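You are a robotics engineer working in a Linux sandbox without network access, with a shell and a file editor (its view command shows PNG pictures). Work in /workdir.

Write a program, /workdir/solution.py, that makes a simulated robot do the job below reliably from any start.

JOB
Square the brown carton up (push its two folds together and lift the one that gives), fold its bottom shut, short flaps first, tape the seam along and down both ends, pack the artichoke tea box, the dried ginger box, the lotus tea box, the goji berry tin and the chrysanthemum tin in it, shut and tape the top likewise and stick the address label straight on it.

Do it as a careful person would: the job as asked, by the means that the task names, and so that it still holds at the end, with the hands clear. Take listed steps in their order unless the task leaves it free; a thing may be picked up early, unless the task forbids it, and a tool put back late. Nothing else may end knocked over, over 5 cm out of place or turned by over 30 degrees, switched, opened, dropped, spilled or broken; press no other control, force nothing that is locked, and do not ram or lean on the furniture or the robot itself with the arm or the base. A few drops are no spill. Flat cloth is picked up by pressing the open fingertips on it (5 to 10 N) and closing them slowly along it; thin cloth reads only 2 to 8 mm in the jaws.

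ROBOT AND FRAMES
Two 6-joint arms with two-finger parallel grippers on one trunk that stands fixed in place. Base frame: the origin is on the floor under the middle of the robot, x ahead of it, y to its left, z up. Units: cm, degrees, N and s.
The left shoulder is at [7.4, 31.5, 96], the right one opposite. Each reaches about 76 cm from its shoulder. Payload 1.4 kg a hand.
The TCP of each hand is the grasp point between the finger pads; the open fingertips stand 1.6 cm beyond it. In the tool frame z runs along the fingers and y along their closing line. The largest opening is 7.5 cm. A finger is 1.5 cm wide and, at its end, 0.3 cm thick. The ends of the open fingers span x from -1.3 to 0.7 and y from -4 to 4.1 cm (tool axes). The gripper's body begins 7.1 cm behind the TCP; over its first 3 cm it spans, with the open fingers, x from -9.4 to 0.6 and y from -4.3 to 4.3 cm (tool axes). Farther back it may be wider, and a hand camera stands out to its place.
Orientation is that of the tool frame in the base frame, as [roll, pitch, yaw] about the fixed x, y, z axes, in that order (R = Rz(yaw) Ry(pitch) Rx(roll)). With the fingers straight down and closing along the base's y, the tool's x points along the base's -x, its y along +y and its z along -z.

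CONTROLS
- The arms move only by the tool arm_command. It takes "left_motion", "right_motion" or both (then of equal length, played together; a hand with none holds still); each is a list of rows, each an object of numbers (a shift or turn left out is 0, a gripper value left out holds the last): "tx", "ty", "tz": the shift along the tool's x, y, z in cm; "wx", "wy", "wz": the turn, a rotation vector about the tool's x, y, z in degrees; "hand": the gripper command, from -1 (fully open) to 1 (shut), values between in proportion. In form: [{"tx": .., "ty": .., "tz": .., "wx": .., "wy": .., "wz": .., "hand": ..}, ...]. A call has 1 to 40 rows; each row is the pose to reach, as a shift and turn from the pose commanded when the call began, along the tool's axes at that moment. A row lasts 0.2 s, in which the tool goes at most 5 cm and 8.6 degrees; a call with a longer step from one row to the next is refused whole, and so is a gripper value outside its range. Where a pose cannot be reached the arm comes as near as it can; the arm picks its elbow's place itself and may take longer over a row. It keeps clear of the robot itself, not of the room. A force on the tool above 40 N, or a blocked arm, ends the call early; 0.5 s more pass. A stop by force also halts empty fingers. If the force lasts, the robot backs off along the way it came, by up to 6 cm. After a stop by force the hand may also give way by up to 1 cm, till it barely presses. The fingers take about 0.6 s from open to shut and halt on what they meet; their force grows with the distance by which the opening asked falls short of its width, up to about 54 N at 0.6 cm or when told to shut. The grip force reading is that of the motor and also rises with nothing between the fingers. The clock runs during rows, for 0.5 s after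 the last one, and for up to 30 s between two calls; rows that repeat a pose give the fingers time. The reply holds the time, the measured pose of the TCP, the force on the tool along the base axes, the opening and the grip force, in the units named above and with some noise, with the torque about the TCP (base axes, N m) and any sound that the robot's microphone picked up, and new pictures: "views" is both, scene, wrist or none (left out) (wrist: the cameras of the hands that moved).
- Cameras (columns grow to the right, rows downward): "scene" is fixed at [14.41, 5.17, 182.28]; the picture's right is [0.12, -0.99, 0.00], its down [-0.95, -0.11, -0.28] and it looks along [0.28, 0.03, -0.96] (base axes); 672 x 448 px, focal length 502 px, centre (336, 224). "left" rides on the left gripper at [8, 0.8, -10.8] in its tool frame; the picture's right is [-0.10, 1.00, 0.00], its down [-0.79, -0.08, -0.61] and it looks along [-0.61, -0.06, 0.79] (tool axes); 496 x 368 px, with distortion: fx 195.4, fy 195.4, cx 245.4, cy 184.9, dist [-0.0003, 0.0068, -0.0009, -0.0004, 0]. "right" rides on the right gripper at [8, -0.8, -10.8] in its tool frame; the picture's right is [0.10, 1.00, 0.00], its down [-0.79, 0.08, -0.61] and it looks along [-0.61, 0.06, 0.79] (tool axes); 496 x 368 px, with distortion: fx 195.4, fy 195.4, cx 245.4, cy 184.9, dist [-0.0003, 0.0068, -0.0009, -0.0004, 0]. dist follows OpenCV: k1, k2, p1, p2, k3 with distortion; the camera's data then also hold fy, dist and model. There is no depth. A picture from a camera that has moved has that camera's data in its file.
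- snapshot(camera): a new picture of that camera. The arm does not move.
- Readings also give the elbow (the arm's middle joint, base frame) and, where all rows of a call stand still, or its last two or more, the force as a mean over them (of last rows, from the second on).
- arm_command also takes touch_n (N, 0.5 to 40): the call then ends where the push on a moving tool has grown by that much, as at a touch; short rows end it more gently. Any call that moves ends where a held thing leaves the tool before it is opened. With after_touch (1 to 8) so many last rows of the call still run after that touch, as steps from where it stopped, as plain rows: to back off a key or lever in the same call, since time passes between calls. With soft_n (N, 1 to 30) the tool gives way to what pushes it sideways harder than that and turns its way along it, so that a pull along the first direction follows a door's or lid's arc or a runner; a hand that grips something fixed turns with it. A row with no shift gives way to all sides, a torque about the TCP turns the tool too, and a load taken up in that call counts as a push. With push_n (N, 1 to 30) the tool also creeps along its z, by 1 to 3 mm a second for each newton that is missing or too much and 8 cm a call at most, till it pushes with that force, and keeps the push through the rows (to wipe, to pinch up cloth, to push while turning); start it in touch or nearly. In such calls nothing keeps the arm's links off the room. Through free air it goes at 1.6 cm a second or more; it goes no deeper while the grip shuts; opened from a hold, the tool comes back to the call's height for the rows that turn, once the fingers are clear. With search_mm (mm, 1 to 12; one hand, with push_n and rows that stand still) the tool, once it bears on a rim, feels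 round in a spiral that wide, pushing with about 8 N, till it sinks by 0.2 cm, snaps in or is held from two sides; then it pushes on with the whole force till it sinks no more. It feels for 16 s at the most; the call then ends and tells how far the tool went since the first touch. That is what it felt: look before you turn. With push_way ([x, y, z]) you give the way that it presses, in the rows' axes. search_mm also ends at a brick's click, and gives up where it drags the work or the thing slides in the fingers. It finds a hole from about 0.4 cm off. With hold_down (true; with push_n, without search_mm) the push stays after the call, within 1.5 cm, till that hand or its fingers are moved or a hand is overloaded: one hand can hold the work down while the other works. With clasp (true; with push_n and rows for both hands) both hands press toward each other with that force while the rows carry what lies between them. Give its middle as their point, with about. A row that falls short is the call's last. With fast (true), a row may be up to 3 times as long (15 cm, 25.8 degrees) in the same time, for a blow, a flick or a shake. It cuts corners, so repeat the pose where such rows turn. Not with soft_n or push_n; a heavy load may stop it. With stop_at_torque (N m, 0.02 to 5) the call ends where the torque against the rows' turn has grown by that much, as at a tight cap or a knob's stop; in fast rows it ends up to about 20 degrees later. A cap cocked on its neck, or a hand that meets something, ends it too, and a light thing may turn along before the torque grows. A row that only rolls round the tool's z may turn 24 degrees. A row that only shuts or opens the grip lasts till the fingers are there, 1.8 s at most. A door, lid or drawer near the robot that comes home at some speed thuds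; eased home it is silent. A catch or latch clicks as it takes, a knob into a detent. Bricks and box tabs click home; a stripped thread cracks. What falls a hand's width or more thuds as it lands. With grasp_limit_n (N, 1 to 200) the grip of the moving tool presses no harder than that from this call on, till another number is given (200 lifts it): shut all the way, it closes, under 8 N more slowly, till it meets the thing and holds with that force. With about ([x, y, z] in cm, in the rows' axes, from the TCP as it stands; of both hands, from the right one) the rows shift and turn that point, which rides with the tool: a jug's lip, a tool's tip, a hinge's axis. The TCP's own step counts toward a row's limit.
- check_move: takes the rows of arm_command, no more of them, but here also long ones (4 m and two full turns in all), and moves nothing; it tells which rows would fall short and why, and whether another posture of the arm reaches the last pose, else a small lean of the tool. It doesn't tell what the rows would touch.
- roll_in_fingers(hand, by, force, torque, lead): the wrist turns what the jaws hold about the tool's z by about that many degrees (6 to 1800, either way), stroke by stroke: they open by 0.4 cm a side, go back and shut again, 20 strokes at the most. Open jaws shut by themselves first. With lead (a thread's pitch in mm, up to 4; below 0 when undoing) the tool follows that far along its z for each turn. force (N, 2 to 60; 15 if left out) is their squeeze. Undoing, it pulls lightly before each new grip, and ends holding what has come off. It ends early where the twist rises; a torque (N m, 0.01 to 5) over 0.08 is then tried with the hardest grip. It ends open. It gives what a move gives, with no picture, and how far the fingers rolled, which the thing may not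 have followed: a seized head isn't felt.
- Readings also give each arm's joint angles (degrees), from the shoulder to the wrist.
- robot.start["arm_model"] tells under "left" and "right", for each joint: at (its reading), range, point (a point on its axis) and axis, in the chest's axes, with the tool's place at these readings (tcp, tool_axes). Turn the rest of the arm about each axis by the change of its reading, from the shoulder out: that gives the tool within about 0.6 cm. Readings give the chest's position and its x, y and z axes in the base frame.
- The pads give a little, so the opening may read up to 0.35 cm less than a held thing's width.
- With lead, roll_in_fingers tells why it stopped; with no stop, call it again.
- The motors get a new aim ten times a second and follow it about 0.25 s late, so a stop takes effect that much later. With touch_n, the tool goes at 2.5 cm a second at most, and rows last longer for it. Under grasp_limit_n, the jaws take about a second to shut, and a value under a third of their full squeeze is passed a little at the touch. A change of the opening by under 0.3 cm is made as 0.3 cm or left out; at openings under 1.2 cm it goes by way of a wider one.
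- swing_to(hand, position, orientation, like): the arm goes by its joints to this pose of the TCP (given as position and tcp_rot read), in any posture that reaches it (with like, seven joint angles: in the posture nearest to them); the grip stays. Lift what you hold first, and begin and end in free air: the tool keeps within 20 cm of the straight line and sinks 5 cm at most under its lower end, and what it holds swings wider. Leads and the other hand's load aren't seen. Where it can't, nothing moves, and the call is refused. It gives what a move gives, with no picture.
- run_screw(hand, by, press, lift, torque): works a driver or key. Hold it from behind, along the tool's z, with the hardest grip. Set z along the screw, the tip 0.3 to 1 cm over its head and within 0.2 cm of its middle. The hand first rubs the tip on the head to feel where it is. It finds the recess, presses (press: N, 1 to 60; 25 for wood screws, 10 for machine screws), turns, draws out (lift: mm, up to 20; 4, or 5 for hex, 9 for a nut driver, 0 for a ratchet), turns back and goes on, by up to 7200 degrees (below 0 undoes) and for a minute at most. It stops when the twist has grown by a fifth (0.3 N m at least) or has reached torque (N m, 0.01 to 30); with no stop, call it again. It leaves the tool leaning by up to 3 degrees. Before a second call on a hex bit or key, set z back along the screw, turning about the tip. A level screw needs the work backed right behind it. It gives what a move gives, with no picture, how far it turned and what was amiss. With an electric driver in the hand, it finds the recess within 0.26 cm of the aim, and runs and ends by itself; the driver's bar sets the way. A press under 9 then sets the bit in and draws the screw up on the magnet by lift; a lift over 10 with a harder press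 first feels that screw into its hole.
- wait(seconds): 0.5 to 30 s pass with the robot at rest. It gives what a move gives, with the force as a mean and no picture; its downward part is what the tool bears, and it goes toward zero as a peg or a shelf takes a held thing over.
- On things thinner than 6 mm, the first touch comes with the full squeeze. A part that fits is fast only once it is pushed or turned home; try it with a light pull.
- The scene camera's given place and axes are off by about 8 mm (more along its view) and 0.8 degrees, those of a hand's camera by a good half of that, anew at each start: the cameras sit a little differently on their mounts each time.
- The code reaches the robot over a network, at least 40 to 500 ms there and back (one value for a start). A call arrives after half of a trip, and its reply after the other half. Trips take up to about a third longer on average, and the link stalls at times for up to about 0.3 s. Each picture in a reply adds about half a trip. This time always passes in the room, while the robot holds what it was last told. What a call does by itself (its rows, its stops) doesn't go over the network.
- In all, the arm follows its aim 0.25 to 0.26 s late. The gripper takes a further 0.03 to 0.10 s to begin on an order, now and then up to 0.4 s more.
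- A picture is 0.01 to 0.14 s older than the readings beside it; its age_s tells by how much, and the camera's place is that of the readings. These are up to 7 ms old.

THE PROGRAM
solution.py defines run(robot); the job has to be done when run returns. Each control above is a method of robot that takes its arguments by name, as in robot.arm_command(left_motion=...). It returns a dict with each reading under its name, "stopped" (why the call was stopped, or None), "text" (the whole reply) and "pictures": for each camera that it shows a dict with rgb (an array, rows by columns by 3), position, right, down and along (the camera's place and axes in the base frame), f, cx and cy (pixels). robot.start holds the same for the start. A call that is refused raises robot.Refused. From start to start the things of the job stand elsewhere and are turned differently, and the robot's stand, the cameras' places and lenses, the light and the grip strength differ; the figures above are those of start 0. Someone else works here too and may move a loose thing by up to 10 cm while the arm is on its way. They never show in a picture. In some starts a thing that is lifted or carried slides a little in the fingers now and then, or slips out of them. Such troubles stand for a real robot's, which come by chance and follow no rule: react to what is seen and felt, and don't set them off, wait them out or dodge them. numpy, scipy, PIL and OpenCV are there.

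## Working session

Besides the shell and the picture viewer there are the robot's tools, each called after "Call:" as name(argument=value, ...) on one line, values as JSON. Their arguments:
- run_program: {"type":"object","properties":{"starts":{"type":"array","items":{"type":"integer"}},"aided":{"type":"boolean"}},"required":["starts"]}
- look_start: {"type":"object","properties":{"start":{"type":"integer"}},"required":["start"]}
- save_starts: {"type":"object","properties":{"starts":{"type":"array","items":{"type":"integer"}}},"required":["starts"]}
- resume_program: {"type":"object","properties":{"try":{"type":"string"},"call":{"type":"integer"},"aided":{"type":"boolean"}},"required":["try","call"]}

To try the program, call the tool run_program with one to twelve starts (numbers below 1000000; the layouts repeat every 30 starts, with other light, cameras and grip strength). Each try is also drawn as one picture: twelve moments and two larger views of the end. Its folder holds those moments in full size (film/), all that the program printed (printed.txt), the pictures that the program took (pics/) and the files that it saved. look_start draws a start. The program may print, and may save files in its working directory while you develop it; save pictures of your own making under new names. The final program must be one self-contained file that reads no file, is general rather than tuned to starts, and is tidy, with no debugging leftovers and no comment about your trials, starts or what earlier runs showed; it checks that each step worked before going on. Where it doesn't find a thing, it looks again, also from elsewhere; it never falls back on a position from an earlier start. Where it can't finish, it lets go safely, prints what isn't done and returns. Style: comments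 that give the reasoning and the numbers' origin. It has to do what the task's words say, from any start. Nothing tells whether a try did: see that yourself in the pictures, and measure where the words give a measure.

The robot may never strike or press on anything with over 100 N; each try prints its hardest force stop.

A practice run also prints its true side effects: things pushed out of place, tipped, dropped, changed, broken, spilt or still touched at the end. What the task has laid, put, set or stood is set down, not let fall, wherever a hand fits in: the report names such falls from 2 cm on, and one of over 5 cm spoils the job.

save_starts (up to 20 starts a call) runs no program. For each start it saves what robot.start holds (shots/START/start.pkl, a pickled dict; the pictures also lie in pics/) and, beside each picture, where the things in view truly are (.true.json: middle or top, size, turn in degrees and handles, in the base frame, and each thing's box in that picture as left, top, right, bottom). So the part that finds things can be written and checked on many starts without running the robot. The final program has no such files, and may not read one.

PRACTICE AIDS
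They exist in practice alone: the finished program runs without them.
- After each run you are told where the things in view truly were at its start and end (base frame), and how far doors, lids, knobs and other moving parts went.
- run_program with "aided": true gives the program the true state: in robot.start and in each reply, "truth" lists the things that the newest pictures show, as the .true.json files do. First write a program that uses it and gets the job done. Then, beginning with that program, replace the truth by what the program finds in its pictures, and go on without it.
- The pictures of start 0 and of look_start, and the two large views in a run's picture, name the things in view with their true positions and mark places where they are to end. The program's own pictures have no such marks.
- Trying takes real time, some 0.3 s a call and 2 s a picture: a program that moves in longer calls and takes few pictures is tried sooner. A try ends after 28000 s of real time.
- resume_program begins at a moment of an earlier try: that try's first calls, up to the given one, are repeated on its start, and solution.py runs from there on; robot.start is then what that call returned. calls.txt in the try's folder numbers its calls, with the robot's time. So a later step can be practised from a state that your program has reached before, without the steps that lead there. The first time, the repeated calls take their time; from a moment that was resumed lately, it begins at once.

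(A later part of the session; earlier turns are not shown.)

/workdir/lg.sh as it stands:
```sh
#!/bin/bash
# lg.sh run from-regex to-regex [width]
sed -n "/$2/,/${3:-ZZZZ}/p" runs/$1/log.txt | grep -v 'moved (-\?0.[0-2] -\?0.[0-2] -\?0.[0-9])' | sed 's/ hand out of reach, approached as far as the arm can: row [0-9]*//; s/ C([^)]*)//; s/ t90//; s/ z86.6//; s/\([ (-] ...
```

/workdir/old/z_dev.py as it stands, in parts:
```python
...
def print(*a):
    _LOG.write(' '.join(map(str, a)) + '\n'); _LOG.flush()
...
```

```bash
cd /workdir && grep -h "^grasp [a-z]* [a-z]* *[a-z]* *\[" runs/03[345]_start*/log.txt | sed -E 's/ease.*//' | awk '{n=$0; sub(/.*\[/,"",n); sub(/\].*/,"",n); split(n,a," "); l=a[2]<0?-a[2]:a[2]; k=($0 ~ /tin/)?"tin":"box"; c[k" "l]++} END{for(k in c) print k, c[k]}' | sort -k1,1 -k2,2n; for f in runs/03[0-5]_start*/log.txt; do grep -A6 -E "^grasp .*box \[ *-?[0-9]+ +-?(20|25|30)\]" $f | grep -E "^grasp|round|grip" | cut -c1-110 | sed "s|^|${f:5:11} |"; done | grep -v 035_start78 | head -50
```

```text
box 0 65
box 5 6
box 10 2
box 15 7
box 20 17
box 30 9
tin 0 48
tin 5 8
tin 10 1
tin 15 1
031_start0/ grasp artichoke tea box [180 -20] ease 1.6
031_start0/ grasp artichoke tea box [160 -10] ease 2.5
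031_start0/ grasp artichoke tea box [180 -20] ease 1.4
031_start0/ grasp artichoke tea box [180   0] ease 2.6
031_start0/ grasp artichoke tea box [-20 -10] ease 0.6
031_start18 grasp dried ginger box [ 0 20] ease 1.2
031_start18 280 grip |l(0.1 0.2 0.6) w5.15 D(-1.3 0.3 -0.7) t90 (-7.0 35.6 3.0) y39 t6 ftf=-8
031_start18 grasp artichoke tea box [-10 -30] ease 1.5
031_start18 grasp artichoke tea box [-10 -30] ease 1.0
031_start18 grasp artichoke tea box [-20 -30] ease 0.4
031_start18 grasp artichoke tea box [180   0] ease -1.2
031_start26 grasp artichoke tea box [180 -20] ease 1.6
031_start26 293 grip |l(-0.0 0.4 0.9) w4.81 D(-0.3 0.4 -3.4) t90 (-1.5 40.4 3.2) y36 t11 ftf=-8
033_start48 grasp dried ginger box [180 -20] ease 1.1
033_start48 253 round |l(0.2 0.0 0.5) w7.16 D(-1.5 0.1 -0.4) t90 (-4.9 33.7 2.8) y38 t0 ftf=-8
033_start48 grasp dried ginger box [180 -20] ease 1.1
033_start48 264 round |l(0.1 0.1 0.5) w7.16 D(-1.4 0.1 -0.4) t90 (-4.9 33.7 2.8) y38 t0 ftf=-8
033_start48 grasp dried ginger box [180 -20] ease 1.1
033_start48 275 round |l(0.1 -0.0 0.5) w7.16 D(-1.4 0.1 -0.3) t90 (-4.9 33.7 2.8) y38 t0 ftf=-8
033_start48 grasp dried ginger box [180 -20] ease 1.1
033_start48 286 round |l(0.1 0.0 0.5) w7.16 D(-1.4 0.1 -0.3) t90 (-4.9 33.7 2.8) y38 t0 ftf=-8
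033_start48 grasp dried ginger box [180 -20] ease 1.1
033_start48 297 round |l(0.2 -0.0 0.4) w7.16 D(-1.4 0.1 -0.3) t90 (-4.9 33.7 2.8) y38 t0 ftf=-8
033_start48 grasp dried ginger box [180 -20] ease 1.1
033_start48 315 round |l(0.2 0.0 0.4) w7.21 D(-0.7 0.0 -0.2) t90 (-4.3 33.7 2.8) y38 t0 ftf=-8
033_start48 grasp dried ginger box [180 -20] ease 1.1
033_start48 326 round |l(0.1 0.1 0.5) w7.21 D(-0.7 0.0 -0.2) t90 (-4.3 33.7 2.8) y38 t0 ftf=-8
033_start48 grasp dried ginger box [180 -20] ease 1.1
033_start48 337 round |l(0.2 0.1 0.6) w7.21 D(-0.7 0.0 -0.2) t90 (-4.3 33.7 2.8) y38 t0 ftf=-8
033_start48 grasp dried ginger box [180 -20] ease 1.1
033_start48 348 round |l(0.1 0.0 0.4) w7.21 D(-0.8 0.0 -0.2) t90 (-4.3 33.7 2.8) y38 t0 ftf=-8
033_start48 grasp dried ginger box [180 -20] ease 1.1
033_start48 359 round |l(0.1 -0.0 0.5) w7.21 D(-0.8 0.1 -0.2) t90 (-4.3 33.7 2.8) y38 t0 ftf=-8
033_start48 grasp dried ginger box [180 -20] ease 1.1
033_start48 377 round |l(0.1 -0.0 0.5) w7.19 D(-0.8 0.1 -0.2) t90 (-4.3 33.8 2.8) y38 t0 ftf=-8
033_start48 grasp dried ginger box [180 -20] ease 1.1
033_start48 388 round |l(0.1 0.1 0.5) w7.19 D(-0.8 0.1 -0.2) t90 (-4.3 33.8 2.8) y38 t0 ftf=-8
033_start48 grasp dried ginger box [180 -20] ease 1.1
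033_start48 399 round |l(0.1 0.1 0.4) w7.19 D(-0.8 0.1 -0.2) t90 (-4.3 33.8 2.8) y38 t0 ftf=-8
033_start48 grasp dried ginger box [180 -20] ease 1.1
033_start48 410 round |l(0.2 0.0 0.4) w7.19 D(-0.8 0.1 -0.2) t90 (-4.3 33.8 2.8) y38 t0 ftf=-8
033_start48 grasp dried ginger box [180 -20] ease 1.1
033_start48 421 round |l(0.3 0.1 0.5) w7.19 D(-0.8 0.1 -0.2) t90 (-4.3 33.8 2.8) y38 t0 ftf=-8
035_start76 grasp artichoke tea box [180 -20] ease 1.6
035_start76 289 round |l(0.2 -0.0 0.5) w7.18 D(-0.5 -0.5 -1.8) t90 (-2.3 43.9 2.8) y35 t0 ftf=-8
035_start76 294 grip |l(0.2 0.2 1.0) w4.86 D(-0.5 -0.5 -1.6) t90 (-1.8 44.5 3.2) y36 t10 ftf=-8
```

```bash
cd /workdir && ./lg.sh 035_start62 '== 1 ' 'TROUBLE' 190 | head -50
```

```text
== 1 squaring the carton: call 6, clock 11, cpu 5.9
place (35.8 -4.5 -4.9) ease 2.9
10  see carton q0.70/429  (42.0 -5.8 .7) sh2 f[0,-1,1,0] D(-.2 -.7 -.7) t0 bw=178
16  see carton q0.74/411  (35.3 -11.2 -7.8) sh1 f[-1,-1,-1,0] D(0 -.6 -1.2) t0 bw=178
pitch 12 1.9
20  see carton q0.72/425  (35.4 -11.1 -7.4) sh2 f[-2,1,0,-1] D(-.1 -.8 -1.6) t0 bw=178
21 landed |l(.1 -.1 .7) |r(.2 -.1 .9) w1.39 D(-.1 -.8 -1.6) t0 bw=178 (.0 11.3 -.1) (.0 -26.8 .4)
23 touch |l(-.2 -.4 .1) |r(.0 .1 .1) w1.36 D(-.1 -.8 -1.6) t0 bw=178 (-.2 10.8 .1) (.0 -26.7 .5)
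24 th10 |l(.1 -.2 .0) |r(.3 .0 -.1) w1.30 D(.1 -.7 -.6) t3 bw=178 span .35
25 th11 |l(.2 -.4 .2) |r(.2 .3 0) w1.28 D(.0 -.6 -1.6) t0 bw=170 span .89
26 th20 |l(.1 -.2 .1) |r(.1 .1 -.2) w1.33 D(-.1 -.4 -1.6) t0 bw=161 span .87
27 th35 |l(.0 -.1 .1) |r(.2 -.2 -.2) w1.36 D(-.1 .5 -1.6) t0 bw=146 span 1.64
place (44.4 -3.4 -24.2) ease 2.1
29 shift |l(-1.4 -1.8 -.2) |r(-1.2 -.1 -.8) w1.39 D(6.4 5.5 -20.6) t2 bw=68
33 over |r(-.1 -1.7 .3) w1.39 D(.3 1.6 -2.8) t0 bw=45
38  see carton q0.73/318  (43.6 -4.5 -26.4) sh91 f[1,1,0,-2] D(.4 -.9 -.6) t0 
== 2 standing it bottom up: call 39, clock 67, cpu 13.7
place (43.1 .9 -34.8) ease 1.8
43  see carton q0.66/347  (43.5 -4.4 -26.4) sh92 f[2,0,-1,-2] D(.4 -.9 -.6) t0 
46 pinch |r(.3 -.2 .8) w0.26 D(.1 -1.0 -3.6) t5 bbf=-22
place (38.9 .5 -40.4) ease 1.0
  clear (-19.2 .0) was (-18.5 3.6)
47 hang |r(-.1 -.3 -.3) w0.26 D(-15.6 6.5 -10.6) t77 (-23.2 25.8 2.9) y26 t0 bbf=-9 bw=95
48 down |r(-1.0 .1 .6) w0.26 D(-10.4 5.2 -9.6) 
53  see carton q0.70/363  (42.6 1.6 -34.4) sh90 f[5,2,-5,-1] D(.6 -.8 -.6) bbf=-5
== 3 folding the bottom shut: call 54, clock 92, cpu 19.0
58  see carton q0.76/280  (42.6 1.7 -34.6) sh89 f[3,2,-5,-1] D(.5 -.8 -.4) bbf=-5
60 pinched |l(0 .0 .3) w0.26 D(.6 -.7 -.4) bbf=-5
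62 rolled right |l(.1 .3 .1) w0.26 D(.4 -.2 .8) rbf=38 bbf=-5
69  see carton q0.72/365  (43.1 1.4 -32.6) sh87 f[0,2,-5,15] D(.7 -.9 -1.4) rbf=16 bbf=-5
71 pinched |l(-.1 0 0) w0.26 D(.6 -.8 -1.4) rbf=16 bbf=-5
73 rolled left |l(0 -.2 .2) w0.26 D(.8 -.6 -.2) rbf=16 bbf=-5 lbf=39 bw=95
80  see carton q0.70/361  (43.3 .8 -34.5) sh85 f[0,17,-3,16] D(.6 -.7 -.5) rbf=16 bbf=-5 lbf=16 bw=95
82 short45 |l(.1 .7 .0) |r(0 -.3 -.1) D(.5 -.8 -.5) rbf=43 bbf=-5 lbf=40 bw=95 (4.6 4.2)
83 short85 |l(1.4 3.4 1.3) |r(.1 -.4 1.2) D(.5 -.9 -.5) rbf=71 bbf=-9 lbf=44 bw=95 (6.7 5.8)
84 short85 |l(1.3 3.3 1.2) |r(.1 -.3 1.1) D(.5 -.9 -.5) rbf=72 bbf=-10 lbf=44 bw=95 (8.7 7.2)
85 short85 |l(1.3 3.3 1.1) |r(.1 -.3 1.0) D(.5 -.8 -.5) rbf=73 bbf=-11 lbf=44 bw=95 (10.0 8.5)
86 short126 |l(1.4 3.3 2.7) |r(-.5 -2.6 -1.8) D(1.0 -1.9 -.5) rbf=156 bbf=-8 lbf=26 (10.0 4.7)
91  see carton q0.69/345  (39.5 -3.5 -33.1) sh88 f[-1,56,-7,65] D(.6 -.9 -.9) rbf=82 bbf=-8 lbf=25
TROUBLE the carton has moved
```

```bash
cd /workdir && cat > tmp/t2.py <<'E'
import json,glob,re,sys
for run in sorted(glob.glob('/workdir/runs/035_start*')):
    D=[json.loads(l) for l in open(run+'/dat.jsonl')]
    steps={}
    n=0
    for d in D:
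        if 'n' in d: n=d['n']
        if 'step' in d: steps[d['step']]=n
    o=''; last=None
    for d in D:
        if 'r' in d and steps[2]-3<=d['n']<=steps[3]+48:
            T={t['name'].replace('brown carton ',''):t for t in d['r'].get('truth',[])}
            v=[(180-T[k]['now']) if k=='back wall' else T[k]['now'] for k in ('back wall','left wall','right wall') if k in T]
            if v and round(v[0])!=last: last=round(v[0]); o+=' %d:%d'%(d['n']-steps[3],last)
    print(run[-2:],o)
E
python3 tmp/t2.py; cat src/e_see.py | sed -n 1,5p; grep -n "def " src/e_fit.py src/e_see.py
```

```text
60  -18:92 -9:91 -8:87 -7:86 -6:89 7:88 17:87 31:88 39:87
62  -18:92 -9:90 -8:87 -7:85 -6:89 7:87 17:86 19:85 32:88 33:87
64  -18:92 -9:91 -8:88 -7:89 -6:91 6:90 7:89 9:88 28:87 38:88 42:87
65  -18:92 -8:91 -7:88 -6:92 -5:91 7:89 19:88 20:87 38:88 41:87
66  -18:92 -8:89 -7:88 -6:91 6:92 7:90 8:89 9:90 10:89 19:88 20:87 31:88 39:87
69  -18:92 -9:91 -8:88 -7:87 -6:91 7:89 9:88 18:87 19:86 29:87 30:88 31:87 36:88 42:87
71  -18:92 -9:91 -8:87 -6:90 7:89 18:88 20:87 31:88 39:87 48:88
73  -19:92 -9:91 -8:87 -6:90 7:87 19:86 29:87 40:88 41:87 44:88 45:87
76  -18:92 -9:91 -8:88 -7:87 -6:90 7:89 9:88 19:87 28:86 29:87 38:88 42:87
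78  -18:92 -9:91 -8:88 -6:91 7:90 8:89 19:88 41:87
81  -18:92 -9:91 -8:87 -6:90 7:88 9:87 19:86 29:87 32:88 37:87 38:88 40:87
85  -18:92 -9:91 -8:88 -6:91 7:90 8:89 19:88 20:87 31:88 42:87


# ---------------------------------------------------------------- pictures

# Colours are points (log red/green, log green/blue) after white balance. Glare and print draw a colour toward grey
src/e_fit.py:30:def moved(pose, by):
src/e_fit.py:35:def on_table(shift, yaw, lift=0):
src/e_fit.py:40:def carton_doubt(shift, yaw, shear=0.5, flaps=0):
src/e_fit.py:49:    def __init__(self, robot, arms, world):
src/e_fit.py:65:    def doubt(self, name, sigma, anew=False):
src/e_fit.py:75:    def settle(self, slot):
src/e_fit.py:78:    def nudge(self, name, by):
src/e_fit.py:95:    def parts(self, name):
src/e_fit.py:108:    def camera(self, view):
src/e_fit.py:112:    def everything(self, view):
src/e_fit.py:118:    def take(self, *cameras):
src/e_fit.py:133:    def hide_arms(self, view):
src/e_fit.py:138:    def rates(self, view):
src/e_fit.py:140:        def frames(name):
src/e_fit.py:159:    def measure(self, view, rates, reach):
src/e_fit.py:170:    def fit(self, views, reaches=(26, 9, 4)):
src/e_fit.py:191:    def fit_all(self, views, reach=26):
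src/e_fit.py:196:    def quality(self, name):
src/e_fit.py:201:    def evidence(self):
src/e_fit.py:205:    def search(self, views, name, shifts, changes):
src/e_fit.py:229:    def sweep(self, views, name, angles, within=200):
src/e_fit.py:247:    def save(self):
src/e_fit.py:250:    def restore(self, state):
src/e_fit.py:255:    def survey(self):
src/e_fit.py:277:    def find(self, views, name, within=200):
src/e_fit.py:287:    def sure(self, name):
src/e_fit.py:292:    def place(self, name):
src/e_fit.py:296:    def look(self, name, views, enough, searches, guesses=()):
src/e_fit.py:316:    def accept(self, name, before):
src/e_fit.py:324:    def look_at(self, name, *cameras, within=15):
src/e_fit.py:331:    def look_at_held(self, name, was):
src/e_fit.py:344:    def look_at_carton(self, others=(), scan=(), within=11):
src/e_fit.py:346:        def suppose(state, views, search=False):
src/e_fit.py:367:    def scan_flaps(self, walls, views):
src/e_fit.py:369:        def score(wall, angle):
src/e_fit.py:387:    def values(self, image_of, points, normal):
src/e_fit.py:398:    def shows(self, material, points, normal):
src/e_fit.py:401:    def tint(self, points, aside, normal):
src/e_fit.py:407:def grid(span_x, span_y, step=1.0):
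src/e_fit.py:411:def turns(angles, size=6):
src/e_see.py:11:def soft(v):
src/e_see.py:19:    def __init__(self, name, picture, cast=(0, 0)):
src/e_see.py:30:    def project(self, camera, points):
src/e_see.py:40:    def inside(self, pixels, margin=3):
src/e_see.py:43:    def hide(self, camera, balls, parts):
src/e_see.py:50:    def free(self, pixels):
src/e_see.py:54:    def colour_cast(self):
src/e_see.py:62:    def map(self, material):
src/e_see.py:82:def sample(image, pixels):
src/e_see.py:92:    def __init__(self, corners):
src/e_see.py:102:def cuboid(*size):
src/e_see.py:106:def prism(outline, low, high):
src/e_see.py:110:def cylinder(radius, low, high):
src/e_see.py:118:def entries(parts, eye, points):
src/e_see.py:130:def behind_balls(balls, eye, points):
src/e_see.py:139:    def __init__(self, view, camera, parts, everywhere=False):
src/e_see.py:169:    def match(self, view, reach):
```

```bash
cd /workdir && ./lg.sh 035_start62 'TROUBLE' '' 150 | head -40; sed -n 290,385p src/e_fit.py
```

```text
TROUBLE the carton has moved
97  see carton q0.76/370 2/3 (39.3 -3.5 -32.4) sh87 f[0,24,-9,82] D(.6 -.8 -1.6) rbf=82 bbf=-8 lbf=22
101  see carton q0.68/388  (39.4 -3.3 -32.9) sh88 f[-1,25,-8,82] D(.6 -1.0 -1.1) rbf=82 bbf=-8 lbf=22
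103 short45 |l(-.9 -1.3 -.7) |r(-.2 .4 -.3) D(.2 -4.8 .9) rbf=82 bbf=-8 lbf=24 (2.2 3.3)
104 short85 |l(-.2 .3 -.1) |r(-.2 -1.0 -1.0) D(.4 -5.9 .9) rbf=82 bbf=-8 lbf=22 (2.1 2.1)
105 short126 |l(1.4 -.6 2.6) |r(.1 .1 .1) D(1.4 -6.1 -2.1) t91 rbf=95 bbf=-8 lbf=22 (5.2 2.3)
106 short126 |l(-1.7 1.9 -2.3) |r(-.3 -.9 -.6) D(.9 -7.0 -2.1) rbf=100 bbf=-8 lbf=22 (2.0 2.0)
111  see carton q0.67/358 0/6 (36.4 -9.0 -33.7) sh90 f[-2,73,-7,64] D(.4 -.8 -1.3) rbf=82 bbf=-8 lbf=23
TROUBLE the carton has moved
117  see carton q0.73/393 1/3 (36.3 -9.0 -33.8) sh90 f[-1,65,-8,64] D(.5 -.7 -1.2) rbf=82 bbf=-8 lbf=23
121  see carton q0.72/345 2/3 (36.3 -9.0 -33.2) sh91 f[-2,25,-7,82] D(.5 -.7 -1.8) rbf=82 bbf=-8 lbf=22
TROUBLE a short flap has not folded
127  see carton q0.73/388 0/3 (36.4 -8.9 -33.7) sh90 f[-1,24,-8,65] D(.5 -.8 -1.3) rbf=82 bbf=-8 lbf=22
131  see carton q0.73/396  (36.4 -8.9 -33.8) sh90 f[-2,23,-7,65] D(.5 -.9 -1.2) rbf=82 bbf=-8 lbf=22
133 short45 |l(-1.0 -1.2 -.7) |r(-.1 .5 -.3) D(.1 -4.6 1.8) rbf=82 bbf=-8 lbf=23 (2.3 3.3)
134 short85 |l(.0 .4 .6) |r(-.5 -.8 -.8) D(.4 -5.6 .8) rbf=82 bbf=-8 lbf=23 (3.1 2.3)
135 short126 |l(-1.0 1.1 -1.2) |r(-.3 -.8 -.5) D(.4 -6.4 .8) rbf=102 bbf=-8 lbf=22 (2.0 2.0)
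140  see carton q0.67/363 1/6 (33.2 -14.2 -32.8) sh89 f[-2,62,-8,64] D(.2 -1.0 -2.2) rbf=82 bbf=-8 lbf=23
TROUBLE the carton has moved
146  see carton q0.74/428 0/3 (33.0 -14.2 -32.8) sh88 f[-1,64,-9,74] D(.4 -.9 -2.2) rbf=82 bbf=-8 lbf=23
150  see carton q0.76/360 2/3 (33.0 -14.2 -32.7) sh89 f[-1,25,-8,82] D(.4 -.9 -2.3) rbf=82 bbf=-8 lbf=22
TROUBLE a short flap has not folded
GAVE UP a short flap has not folded clock 244
        return self.quality(name) > (0.5 if name == 'carton' else 0.42) and self.cov[yaw, yaw] < (5 if name in GOODS else 2) ** 2

    def place(self, name):
        place, holder = self.world.places[name], self.world.holder.get(name)
        return self.arms.pose(holder) @ place if holder else place

    def look(self, name, views, enough, searches, guesses=()):
        """Fit everything from where it is believed to be, first to the nearest edges and then to farther ones too, and
        again after each guess. Unless the thing then matches well enough, also after each search. Keep the best."""
        for side in SIDES:  # the joints' errors change with the posture, by up to 0.6 degrees
            posture = np.array(self.arms.reply[side + '_joint angles'])
            self.doubt(side + ' arm', np.full(6, min(0.6, 0.1 + norm(posture - self.postures.get(side, posture)) / 150)))
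            self.postures[side] = posture
        before, results = self.save(), []
        for change, reach in [(None, 6), (None, 26)] + [(change, 14) for change in (*guesses, *searches)]:
            if change in searches and self.quality(name) > enough:
                break
            self.restore(before)
            if change:
                change(views)
            self.fit_all(views, reach)
            handicap = 0.035 * self.seen.get(name, (0, 0))[1] * bool(change)  # things mostly stay where they are
            results.append((self.evidence() - handicap, len(results), self.save()))
            self.restore(max(results)[2])
        DEV['second'] = '%d/%d' % (max(results)[1], len(results))  #D

    def accept(self, name, before):
        """A fit that failed would mislead the next one."""
        if not self.sure(name):
            DEV['second'] += ' NO q%.2f %s ' % (self.quality(name), off_truth(self.world.carton) if name == 'carton' else '')  #D
            self.restore(before)
            self.seen = {}
        return self.sure(name)

    def look_at(self, name, *cameras, within=15):
        """Someone may have moved it by 10 cm."""
        self.doubt(name, on_table(0.7, 5 * (name not in TINS)))
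        before = self.save()
        self.look(name, self.take(*cameras), 0.86, [lambda views: self.find(views, name, within)])
        return self.accept(name, before)

    def look_at_held(self, name, was):
        """In the last pictures. Too little of it shows for a free fit, so that is only for a thing that has clearly slid."""
        views = [view for view in self.views if view.name in ('scene', self.world.holder[name])]
        slides = np.array([(x, 0, z, 0, angle, 0) for x in range(-3, 4) for z in (-1, 0, 1) for angle in range(-24, 25, 8)], float)
        self.world.places[name] = was
        for sigma in (SLIDE, 2.5 * SLIDE):
            self.doubt(name, sigma, anew=True)
            before = self.save()
            self.look(name, views, 0.5, [lambda views: self.search(views, name, np.zeros((1, 3)), slides)])
            if was.gap(self.world.places[name])[1] < 2:
                break
        return self.accept(name, before)

    def look_at_carton(self, others=(), scan=(), within=11):
        """others: the other states that it may be in. scan: the flaps that may stand at any angle."""
        def suppose(state, views, search=False):
            self.world.carton = state.copy()
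            self.doubt('carton', carton_doubt(1, 4, 0.5 if state.shut else 3, 4), anew=True)
            if search:
                self.search(views, 'carton', grid(within, within), turns(range(-48, 49, 6), 11))
                self.search(views, 'carton', grid(1.5, 1.5, 0.5), turns((-4, -2, 0, 2, 4), 11))

        carton, guesses, before, views = self.world.carton.copy(), [], self.save(), self.take(*CAMERAS)
        if scan:
            sprung = carton.copy()
            sprung.set_flaps(SPRUNG, *[wall for wall in ('near', 'far') if wall in scan and carton.flaps['upper', wall] > 72])
            guesses = [functools.partial(self.scan_flaps, scan)] + [functools.partial(suppose, sprung)] * (sprung.flaps != carton.flaps)
        suppose(carton, views)
        self.look('carton', views, 0.62, [functools.partial(suppose, state, search=True) for state in (carton, *others)], guesses)
        best = self.world.carton.copy()
        if self.quality('carton') < 0.62 or best.place.gap(carton.place)[0] > 3:  # it has parallel edges some 2 cm apart, and the fit may have caught the wrong ones
            suppose(best, views)
            self.look('carton', views, 0.68, [functools.partial(suppose, best.copy(place=best.place @ Pose(2.2 * out))) for out in OUT.values()])
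        self.settle(self.slots['carton'][7:])  # the hands will move the flaps
        return self.accept('carton', before)

    def scan_flaps(self, walls, views):
        """Fit the carton without these flaps, and then try each at every angle."""
        def score(wall, angle):
            flaps['upper', wall], total = angle, 0
            for view in views:
                outline = Outline(view, self.camera(view), self.parts('carton'))
                offsets, strengths = outline.match(view, 6)
                total += (np.minimum((strengths * np.exp(-(offsets / 3.5) ** 2)).max(1) / 0.35, 1) - 0.5) @ np.where(outline.inner, 0.3, 1)
            return total

        self.world.carton.set_flaps(0, *walls)
        self.left_out = {('upper', wall) for wall in walls}
        self.fit_all(views, 14)
        flaps = self.world.carton.flaps
        for wall in walls:
            self.left_out.discard(('upper', wall))
            flaps['upper', wall] = max(range(-14, 91, 8), key=functools.partial(score, wall))
        self.settle(self.slots['carton'][7:])
        self.doubt('carton', carton_doubt(0.3, 1, 0, 4))
```

```bash
cd /workdir && for s in 60 64 65 69 73 76 81; do grep -E " short(45|85|126)" runs/035_start$s/log.txt | sed -E 's/ D\([^)]*\) t[0-9]+//; s/ (bbf|fbf|ftf|btf)=[-0-9]+//g; s/0\././g' | cut -c1-100 | sed "s/^/$s /" | head -9; done | head -56; grep -h " over " runs/035_start*/log.txt | grep bw= | cut -c1-90
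```

```text
60 82 short45 |l(-.1 .4 -.1) |r(-.0 -.2 -.0) lbf=43 rbf=44 (4.3 4.1)
60 83 short85 |l(-.1 .4 .1) |r(.1 -.1 .4) lbf=85 rbf=83 (4.6 4.6)
60 84 short126 |l(-.1 .5 .1) |r(-.0 -.5 -.1) lbf=128 rbf=136 (4.3 4.2)
60 337 short45 |l(-.2 .1 -.0) |r(-.2 -.4 -.2) ltf=44 rtf=45 (4.1 4.3)
60 338 short85 |l(-.2 .1 .2) |r(-.2 -.4 .0) ltf=84 (4.3 4.3)
60 339 short126 |l(-.2 .2 -.0) |r(-.2 -.4 .0) ltf=127 rtf=132 (4.1 4.1)
64 92 short45 |l(-.2 .1 -.1) |r(-.1 -.4 -.1) lbf=46 rbf=45 (4.0 4.2)
64 93 short85 |l(-.2 .1 .1) |r(-.0 -.3 .1) lbf=86 rbf=86 (4.1 4.4)
64 94 short126 |l(-.1 .2 -.1) |r(-.2 -.4 -.2) lbf=127 rbf=134 (3.9 3.9)
64 346 short45 |l(-.1 .1 -.0) |r(-.1 -.2 -.1) ltf=46 rtf=46 (4.1 4.1)
64 347 short85 |l(.1 .2 .3) |r(-.1 -.2 .2) ltf=86 rtf=86 (4.6 4.3)
64 348 short126 |l(.1 .3 .2) |r(-.1 -.5 -.1) ltf=128 rtf=132 (4.5 3.9)
65 92 short45 |l(-.2 .3 -.0) |r(-.2 -.4 -.0) rbf=43 lbf=43 (4.2 4.3)
65 93 short85 |l(-.2 .3 -.0) |r(-.1 -.2 .0) rbf=87 (4.3 4.4)
65 94 short126 |l(-.1 .4 .2) |r(-.1 -.3 .2) rbf=129 lbf=128 (4.2 4.3)
65 346 short45 |l(-.1 .2 -.0) |r(-.2 -.2 -.0) ltf=42 rtf=44 (4.2 4.1)
65 347 short85 |l(-.1 .1 .3) |r(-.2 -.1 .3) ltf=83 rtf=82 (4.5 4.6)
65 348 short126 |l(-.1 .1 .1) |r(-.3 -.4 .0) ltf=126 rtf=130 (4.6 4.3)
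69 112 short45 |l(.2 .5 .1) |r(.1 -.3 -.1) rbf=44 lbf=40 (4.6 4.2)
69 113 short85 |l(.4 .6 .6) |r(.1 -.2 .3) rbf=84 lbf=81 (5.4 4.6)
69 114 short126 |l(.3 .8 .1) |r(.1 -.4 -.1) rbf=133 lbf=133 (4.8 4.2)
69 366 short45 |l(-.2 .0 .0) |r(-.1 -.2 -.2) ltf=45 rtf=45 (4.1 4.0)
69 367 short85 |l(-.1 .0 .0) |r(-.1 -.2 .1) ltf=87 rtf=87 (4.1 4.1)
69 368 short126 |l(-.1 .2 .1) |r(-.1 -.1 .2) ltf=128 rtf=129 (4.1 4.2)
73 114 short45 |l(-.1 .5 .1) |r(-.1 -.6 -.2) lbf=41 bw=94 rbf=44 (4.6 4.3)
73 115 short85 |l(.4 .8 .7) |r(-.1 -.6 .4) lbf=76 rbf=83 (5.6 4.9)
73 116 short85 |l(.4 .8 .7) |r(-.1 -.6 .4) lbf=77 rbf=83 (6.5 5.5)
73 117 short85 |l(.3 .6 -.3) |r(-.2 -.6 -.0) rbf=88 (6.1 5.5)
73 118 short126 |l(.1 .9 -.0) |r(-.6 -1.2 -.6) lbf=132 rbf=145 (5.3 3.9)
73 370 short45 |l(-.1 .1 -.2) |r(-.1 -.4 -.2) ltf=46 rtf=45 (3.9 4.2)
73 371 short85 |l(-.0 .1 .1) |r(-.1 -.4 .0) ltf=85 rtf=87 (4.1 4.3)
73 372 short126 |l(-.1 .0 .1) |r(-.0 -.5 .2) ltf=124 rtf=130 (4.2 4.1)
76 82 short45 |l(-.1 .5 -.0) |r(-.0 -.4 -.2) lbf=43 rbf=44 (4.4 4.2)
76 83 short85 |l(.0 .5 .2) |r(-.0 -.3 .1) lbf=86 rbf=86 (4.8 4.4)
76 84 short126 |l(.1 .6 .3) |r(-.1 -.6 .0) lbf=129 rbf=134 (4.6 3.9)
76 335 short45 |l(-.1 .2 -.1) |r(-.1 -.3 -.1) ltf=44 rtf=45 (4.1 4.2)
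76 336 short85 |l(-.0 .3 .3) |r(-.2 -.2 .2) ltf=84 rtf=85 (4.5 4.5)
76 337 short126 |l(-.1 .4 .1) |r(-.2 -.4 -.1) ltf=128 rtf=132 (4.3 4.1)
81 112 short45 |l(.0 .5 -.0) |r(-.1 -.2 -.0) rbf=43 bw=94 lbf=42 (4.4 4.2)
81 113 short85 |l(.2 .5 .7) |r(.0 -.1 .2) rbf=83 lbf=79 (5.4 4.5)
81 114 short85 |l(.2 .4 .6) |r(-.0 -.1 .2) rbf=84 lbf=80 (6.2 4.8)
81 115 short126 |l(-.1 .9 -.2) |r(-.1 -.4 -.1) rbf=133 lbf=136 (5.3 4.4)
81 367 short45 |l(-.2 -.1 -.1) |r(-.2 -.0 -.1) ltf=46 rtf=44 (3.9 4.0)
81 368 short85 |l(-.1 .0 .2) |r(-.2 .1 .3) ltf=86 rtf=81 (4.1 4.4)
81 369 short126 |l(-.1 .0 -.0) |r(-.2 -.2 .3) ltf=127 rtf=125 (4.1 4.5)
33 over |r(-0.0 -2.0 0.5) w1.40 D(-0.4 2.2 -2.6) t0 bw=45
33 over |r(-0.1 -1.7 0.3) w1.39 D(0.3 1.6 -2.8) t0 bw=45
43 over |r(-0.2 -1.2 0.3) w1.40 D(-1.1 3.2 -3.1) t0 bw=45
43 over |r(-0.1 -1.3 0.6) w1.40 D(0.1 1.6 -4.9) t0 bw=45
43 over |r(-0.0 -1.4 0.2) w1.39 D(0.4 2.2 -0.2) t0 bw=45
63 over |r(-0.2 -1.1 0.4) w1.41 D(-0.5 3.2 -1.3) t0 bw=45
43 over |r(-0.1 -0.5 0.1) w1.40 D(-0.2 4.9 2.2) t0 bw=45
64 over |r(-0.2 -1.2 0.5) w1.40 D(0.0 2.6 -2.5) t0 bw=45
33 over |r(-0.2 -1.2 0.6) w1.40 D(-0.4 2.3 -1.5) t0 bw=45
53 over |r(-0.3 -1.2 0.4) w1.39 D(-0.5 3.4 -2.1) t0 bw=45
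63 over |r(0.0 -1.3 0.5) w1.39 D(-1.7 3.0 -4.7) t0 bw=45
33 over |r(-0.1 -1.1 0.3) w1.40 D(-1.0 3.7 1.9) t0 bw=45
```

```bash
cd /workdir && for r in $(ls runs | sed 's/_start.*//' | sort -u); do d=$(ls -d runs/${r}_start* | head -1); w=$(grep -hE "wait\(" $d/solution.py 2>/dev/null | grep -iE "crease|creep|\(([2-9]|[1-9][0-9])\)" | head -2 | tr -s ' ' | cut -c1-110 | tr '\n' ';'); echo "$r $w"; done; ls notes* *.md 2>/dev/null
```

```text
003 
004 
005 
006 
007 
009 
010 
011 
012 
013 
014 
015 
016 
017 
018 
019 
020 
021 
022 
023 
024 
025  arms.wait(8) # the creases give a little more with time;
026  arms.wait(8) # the creases give a little more with time;
027  arms.wait(8) # the creases give a little more with time;
028  arms.wait(8) # the creases give a little more with time;
029  arms.wait(8) # the creases give a little more with time;
030  arms.wait(8) # the creases give a little more with time;
031  arms.wait(8) # the creases give a little more with time;
033  arms.wait(8) # the creases give a little more with time;
034  arms.wait(8) # the creases give a little more with time;
035  arms.wait(8) # the creases give a little more with time;
```

```bash
cd /workdir && cat > tmp/t2.py <<'E'
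import json,glob,re,sys
for run in sys.argv[1:]:
    D=[json.loads(l) for l in open('/workdir/runs/'+run+'/dat.jsonl')]
    o=''; last=None; on=False; t0=None
    for d in D:
        if 'r' in d:
            T={t['name'].replace('brown carton ',''):t for t in d['r'].get('truth',[])}
            v=[(180-T[k]['now']) if k=='back wall' else T[k]['now'] for k in ('back wall','left wall','right wall') if k in T]
            if v and v[0]>130 and t0 is None: t0=d['r']['clock']; print(T.get('back wall'),T.get('left wall'))
            if t0 and v and v[0]!=last and d['r']['clock']<t0+130: last=v[0]; o+=' %.0fs:%.1f'%(d['r']['clock']-t0,last)
    print(run,o)
E
python3 tmp/t2.py 035_start62 035_start64 035_start73
```

```text
{'name': 'brown carton back wall', 'centre': [48.3, 3.8, 85.1], 'moves': 'turns', 'axis': [-0.89, 0.46, 0.0], 'pivot': [43.2, -5.9, 84.9], 'now': 45.0, 'shut_open': [90.0, 0.0]} NoneTraceback (most recent call last):
  File "/workdir/tmp/t2.py", line 10, in <module>
    if t0 and v and v[0]!=last and d['r']['clock']<t0+130: last=v[0]; o+=' %.0fs:%.1f'%(d['r']['clock']-t0,last)
                                   ~~~~~~^^^^^^^^^
KeyError: 'clock'
```

```bash
cd /workdir; sed -i "s/if 'r' in d:/if 'r' in d and 'clock' in d['r']:/; s/; print(T.get('back wall'),T.get('left wall'))//" tmp/t2.py; python3 tmp/t2.py 035_start62 035_start64 035_start73; for d in runs/0{0,1}*_start0 runs/02[0-4]_start*; do [ -f $d/printed.txt ] && grep -liE "creep|overb" $d/solution.py $d/printed.txt 2>/dev/null; done | head -12
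```

```text
035_start62  0s:135.0 12s:92.0 26s:90.2 27s:87.3 31s:85.4 34s:89.1 36s:88.9 48s:88.6 49s:87.4 52s:86.6 63s:86.4 64s:86.5 67s:84.6 68s:84.9 78s:84.7 84s:87.7 87s:87.4 88s:86.9 115s:91.0 116s:89.9 120s:89.3
035_start64  0s:135.0 12s:92.0 27s:91.4 28s:87.7 32s:89.4 35s:90.7 36s:90.6 49s:90.0 50s:88.7 53s:88.9 55s:88.4 65s:88.3 66s:88.0 70s:87.6 80s:87.3 82s:87.4 97s:87.9 100s:87.7 104s:87.4
035_start73  0s:135.0 12s:92.1 16s:92.0 28s:91.1 29s:87.0 34s:86.8 36s:89.8 38s:89.5 54s:87.2 57s:87.0 58s:86.9 69s:87.2 70s:86.7 73s:85.8 74s:85.9 85s:85.8 87s:87.1 89s:87.4 106s:87.9 109s:87.4 113s:87.5 115s:87.4
```

```bash
cd /workdir && cp -r src old/src_035 && sed -n 1,114p src/a_geom.py | grep -nE "^(def|class|    def|[A-Z]+)" && grep -n -A6 "^def tool\|^def tip_at\|^def heading" src/a_geom.py && cat mk.sh && sed -n 277,289p src/e_fit.py
```

```text
14:SIDES = ('left', 'right')
15:X, Y, Z = np.eye(3)
18:def vec(*v):
22:def norm(v):
26:def unit(v):
30:def sin(deg):
34:def cos(deg):
38:def wrap(deg, period=360):
42:def heading(v):
46:def turn(v):
51:def turn_of(R):
55:def nearest_rotation(M):
60:def frame(z, y):
67:def tool(yaw=0, pitch=0, roll=0, spin=0):
73:class Pose:
76:    def __init__(self, p=(0, 0, 0), R=None):
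81:    def pushing(self, force, at=None):
87:    def __matmul__(self, other):
94:    def __add__(self, shift):
97:    def __sub__(self, shift):
100:    def inv(self):
103:    def toward(self, other, share):
106:    def gap(self, other):
110:TIP = vec(0, 0, 1.6)  # the fingertips in the tool frame
113:def tip_at(point, R):
42:def heading(v):
43-    return math.degrees(math.atan2(v[1], v[0]))
44-
45-
46-def turn(v):
47-    """Rotation matrix of a rotation vector in degrees."""
48-    return cv2.Rodrigues(np.radians(np.asarray(v, float)))[0]
--
67:def tool(yaw=0, pitch=0, roll=0, spin=0):
68-    """Fingers down, then spun about themselves, raised to point ahead (pitch),
69-    leaned to point to the left (roll) and turned about the vertical (yaw)."""
70-    return turn(yaw * Z) @ turn(roll * X) @ turn(-pitch * Y) @ frame(-Z, Y) @ turn(spin * Z)
71-
72-
73-class Pose:
--
113:def tip_at(point, R):
114-    return Pose(point - R @ TIP, R)
#!/bin/bash
# mk.sh [extra files]: development build
cd /workdir; cat src/a_geom.py src/b_arm.py src/c_move.py src/d_things.py src/e_see.py src/e_fit.py src/e_truth.py src/f_poses.py src/g_job.py "$@" src/z_dev.py > ${OUT:-solution.py}
    def find(self, views, name, within=200):
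        place = self.world.places[name]
        self.doubt(name, on_table(1.2, 8 * (name not in TINS)), anew=True)
        self.sweep(views, name, LOOSE[name][1] - (wrap(yaw_of(self.world.places[name]), 180) if name == 'address label' else 0), within)
        if name in GOODS and within < 200 and place.gap(self.world.places[name])[0] > 3:  # it may be off the cutting board now
            self.doubt(name, on_table(0, 0, 0.4))
        if name == 'address label' and abs(self.world.places[name].p[2] - LABEL_TOP) < 1:
            self.world.places['label feeder'] = self.world.places[name] @ FEEDER_PLACE
            self.doubt('label feeder', on_table(1.2, 5), anew=True)

    def sure(self, name):
        """Well matched, and by edges that fix its turn (the gun's round roll alone does not)."""
        yaw = self.slots[name][5]
```

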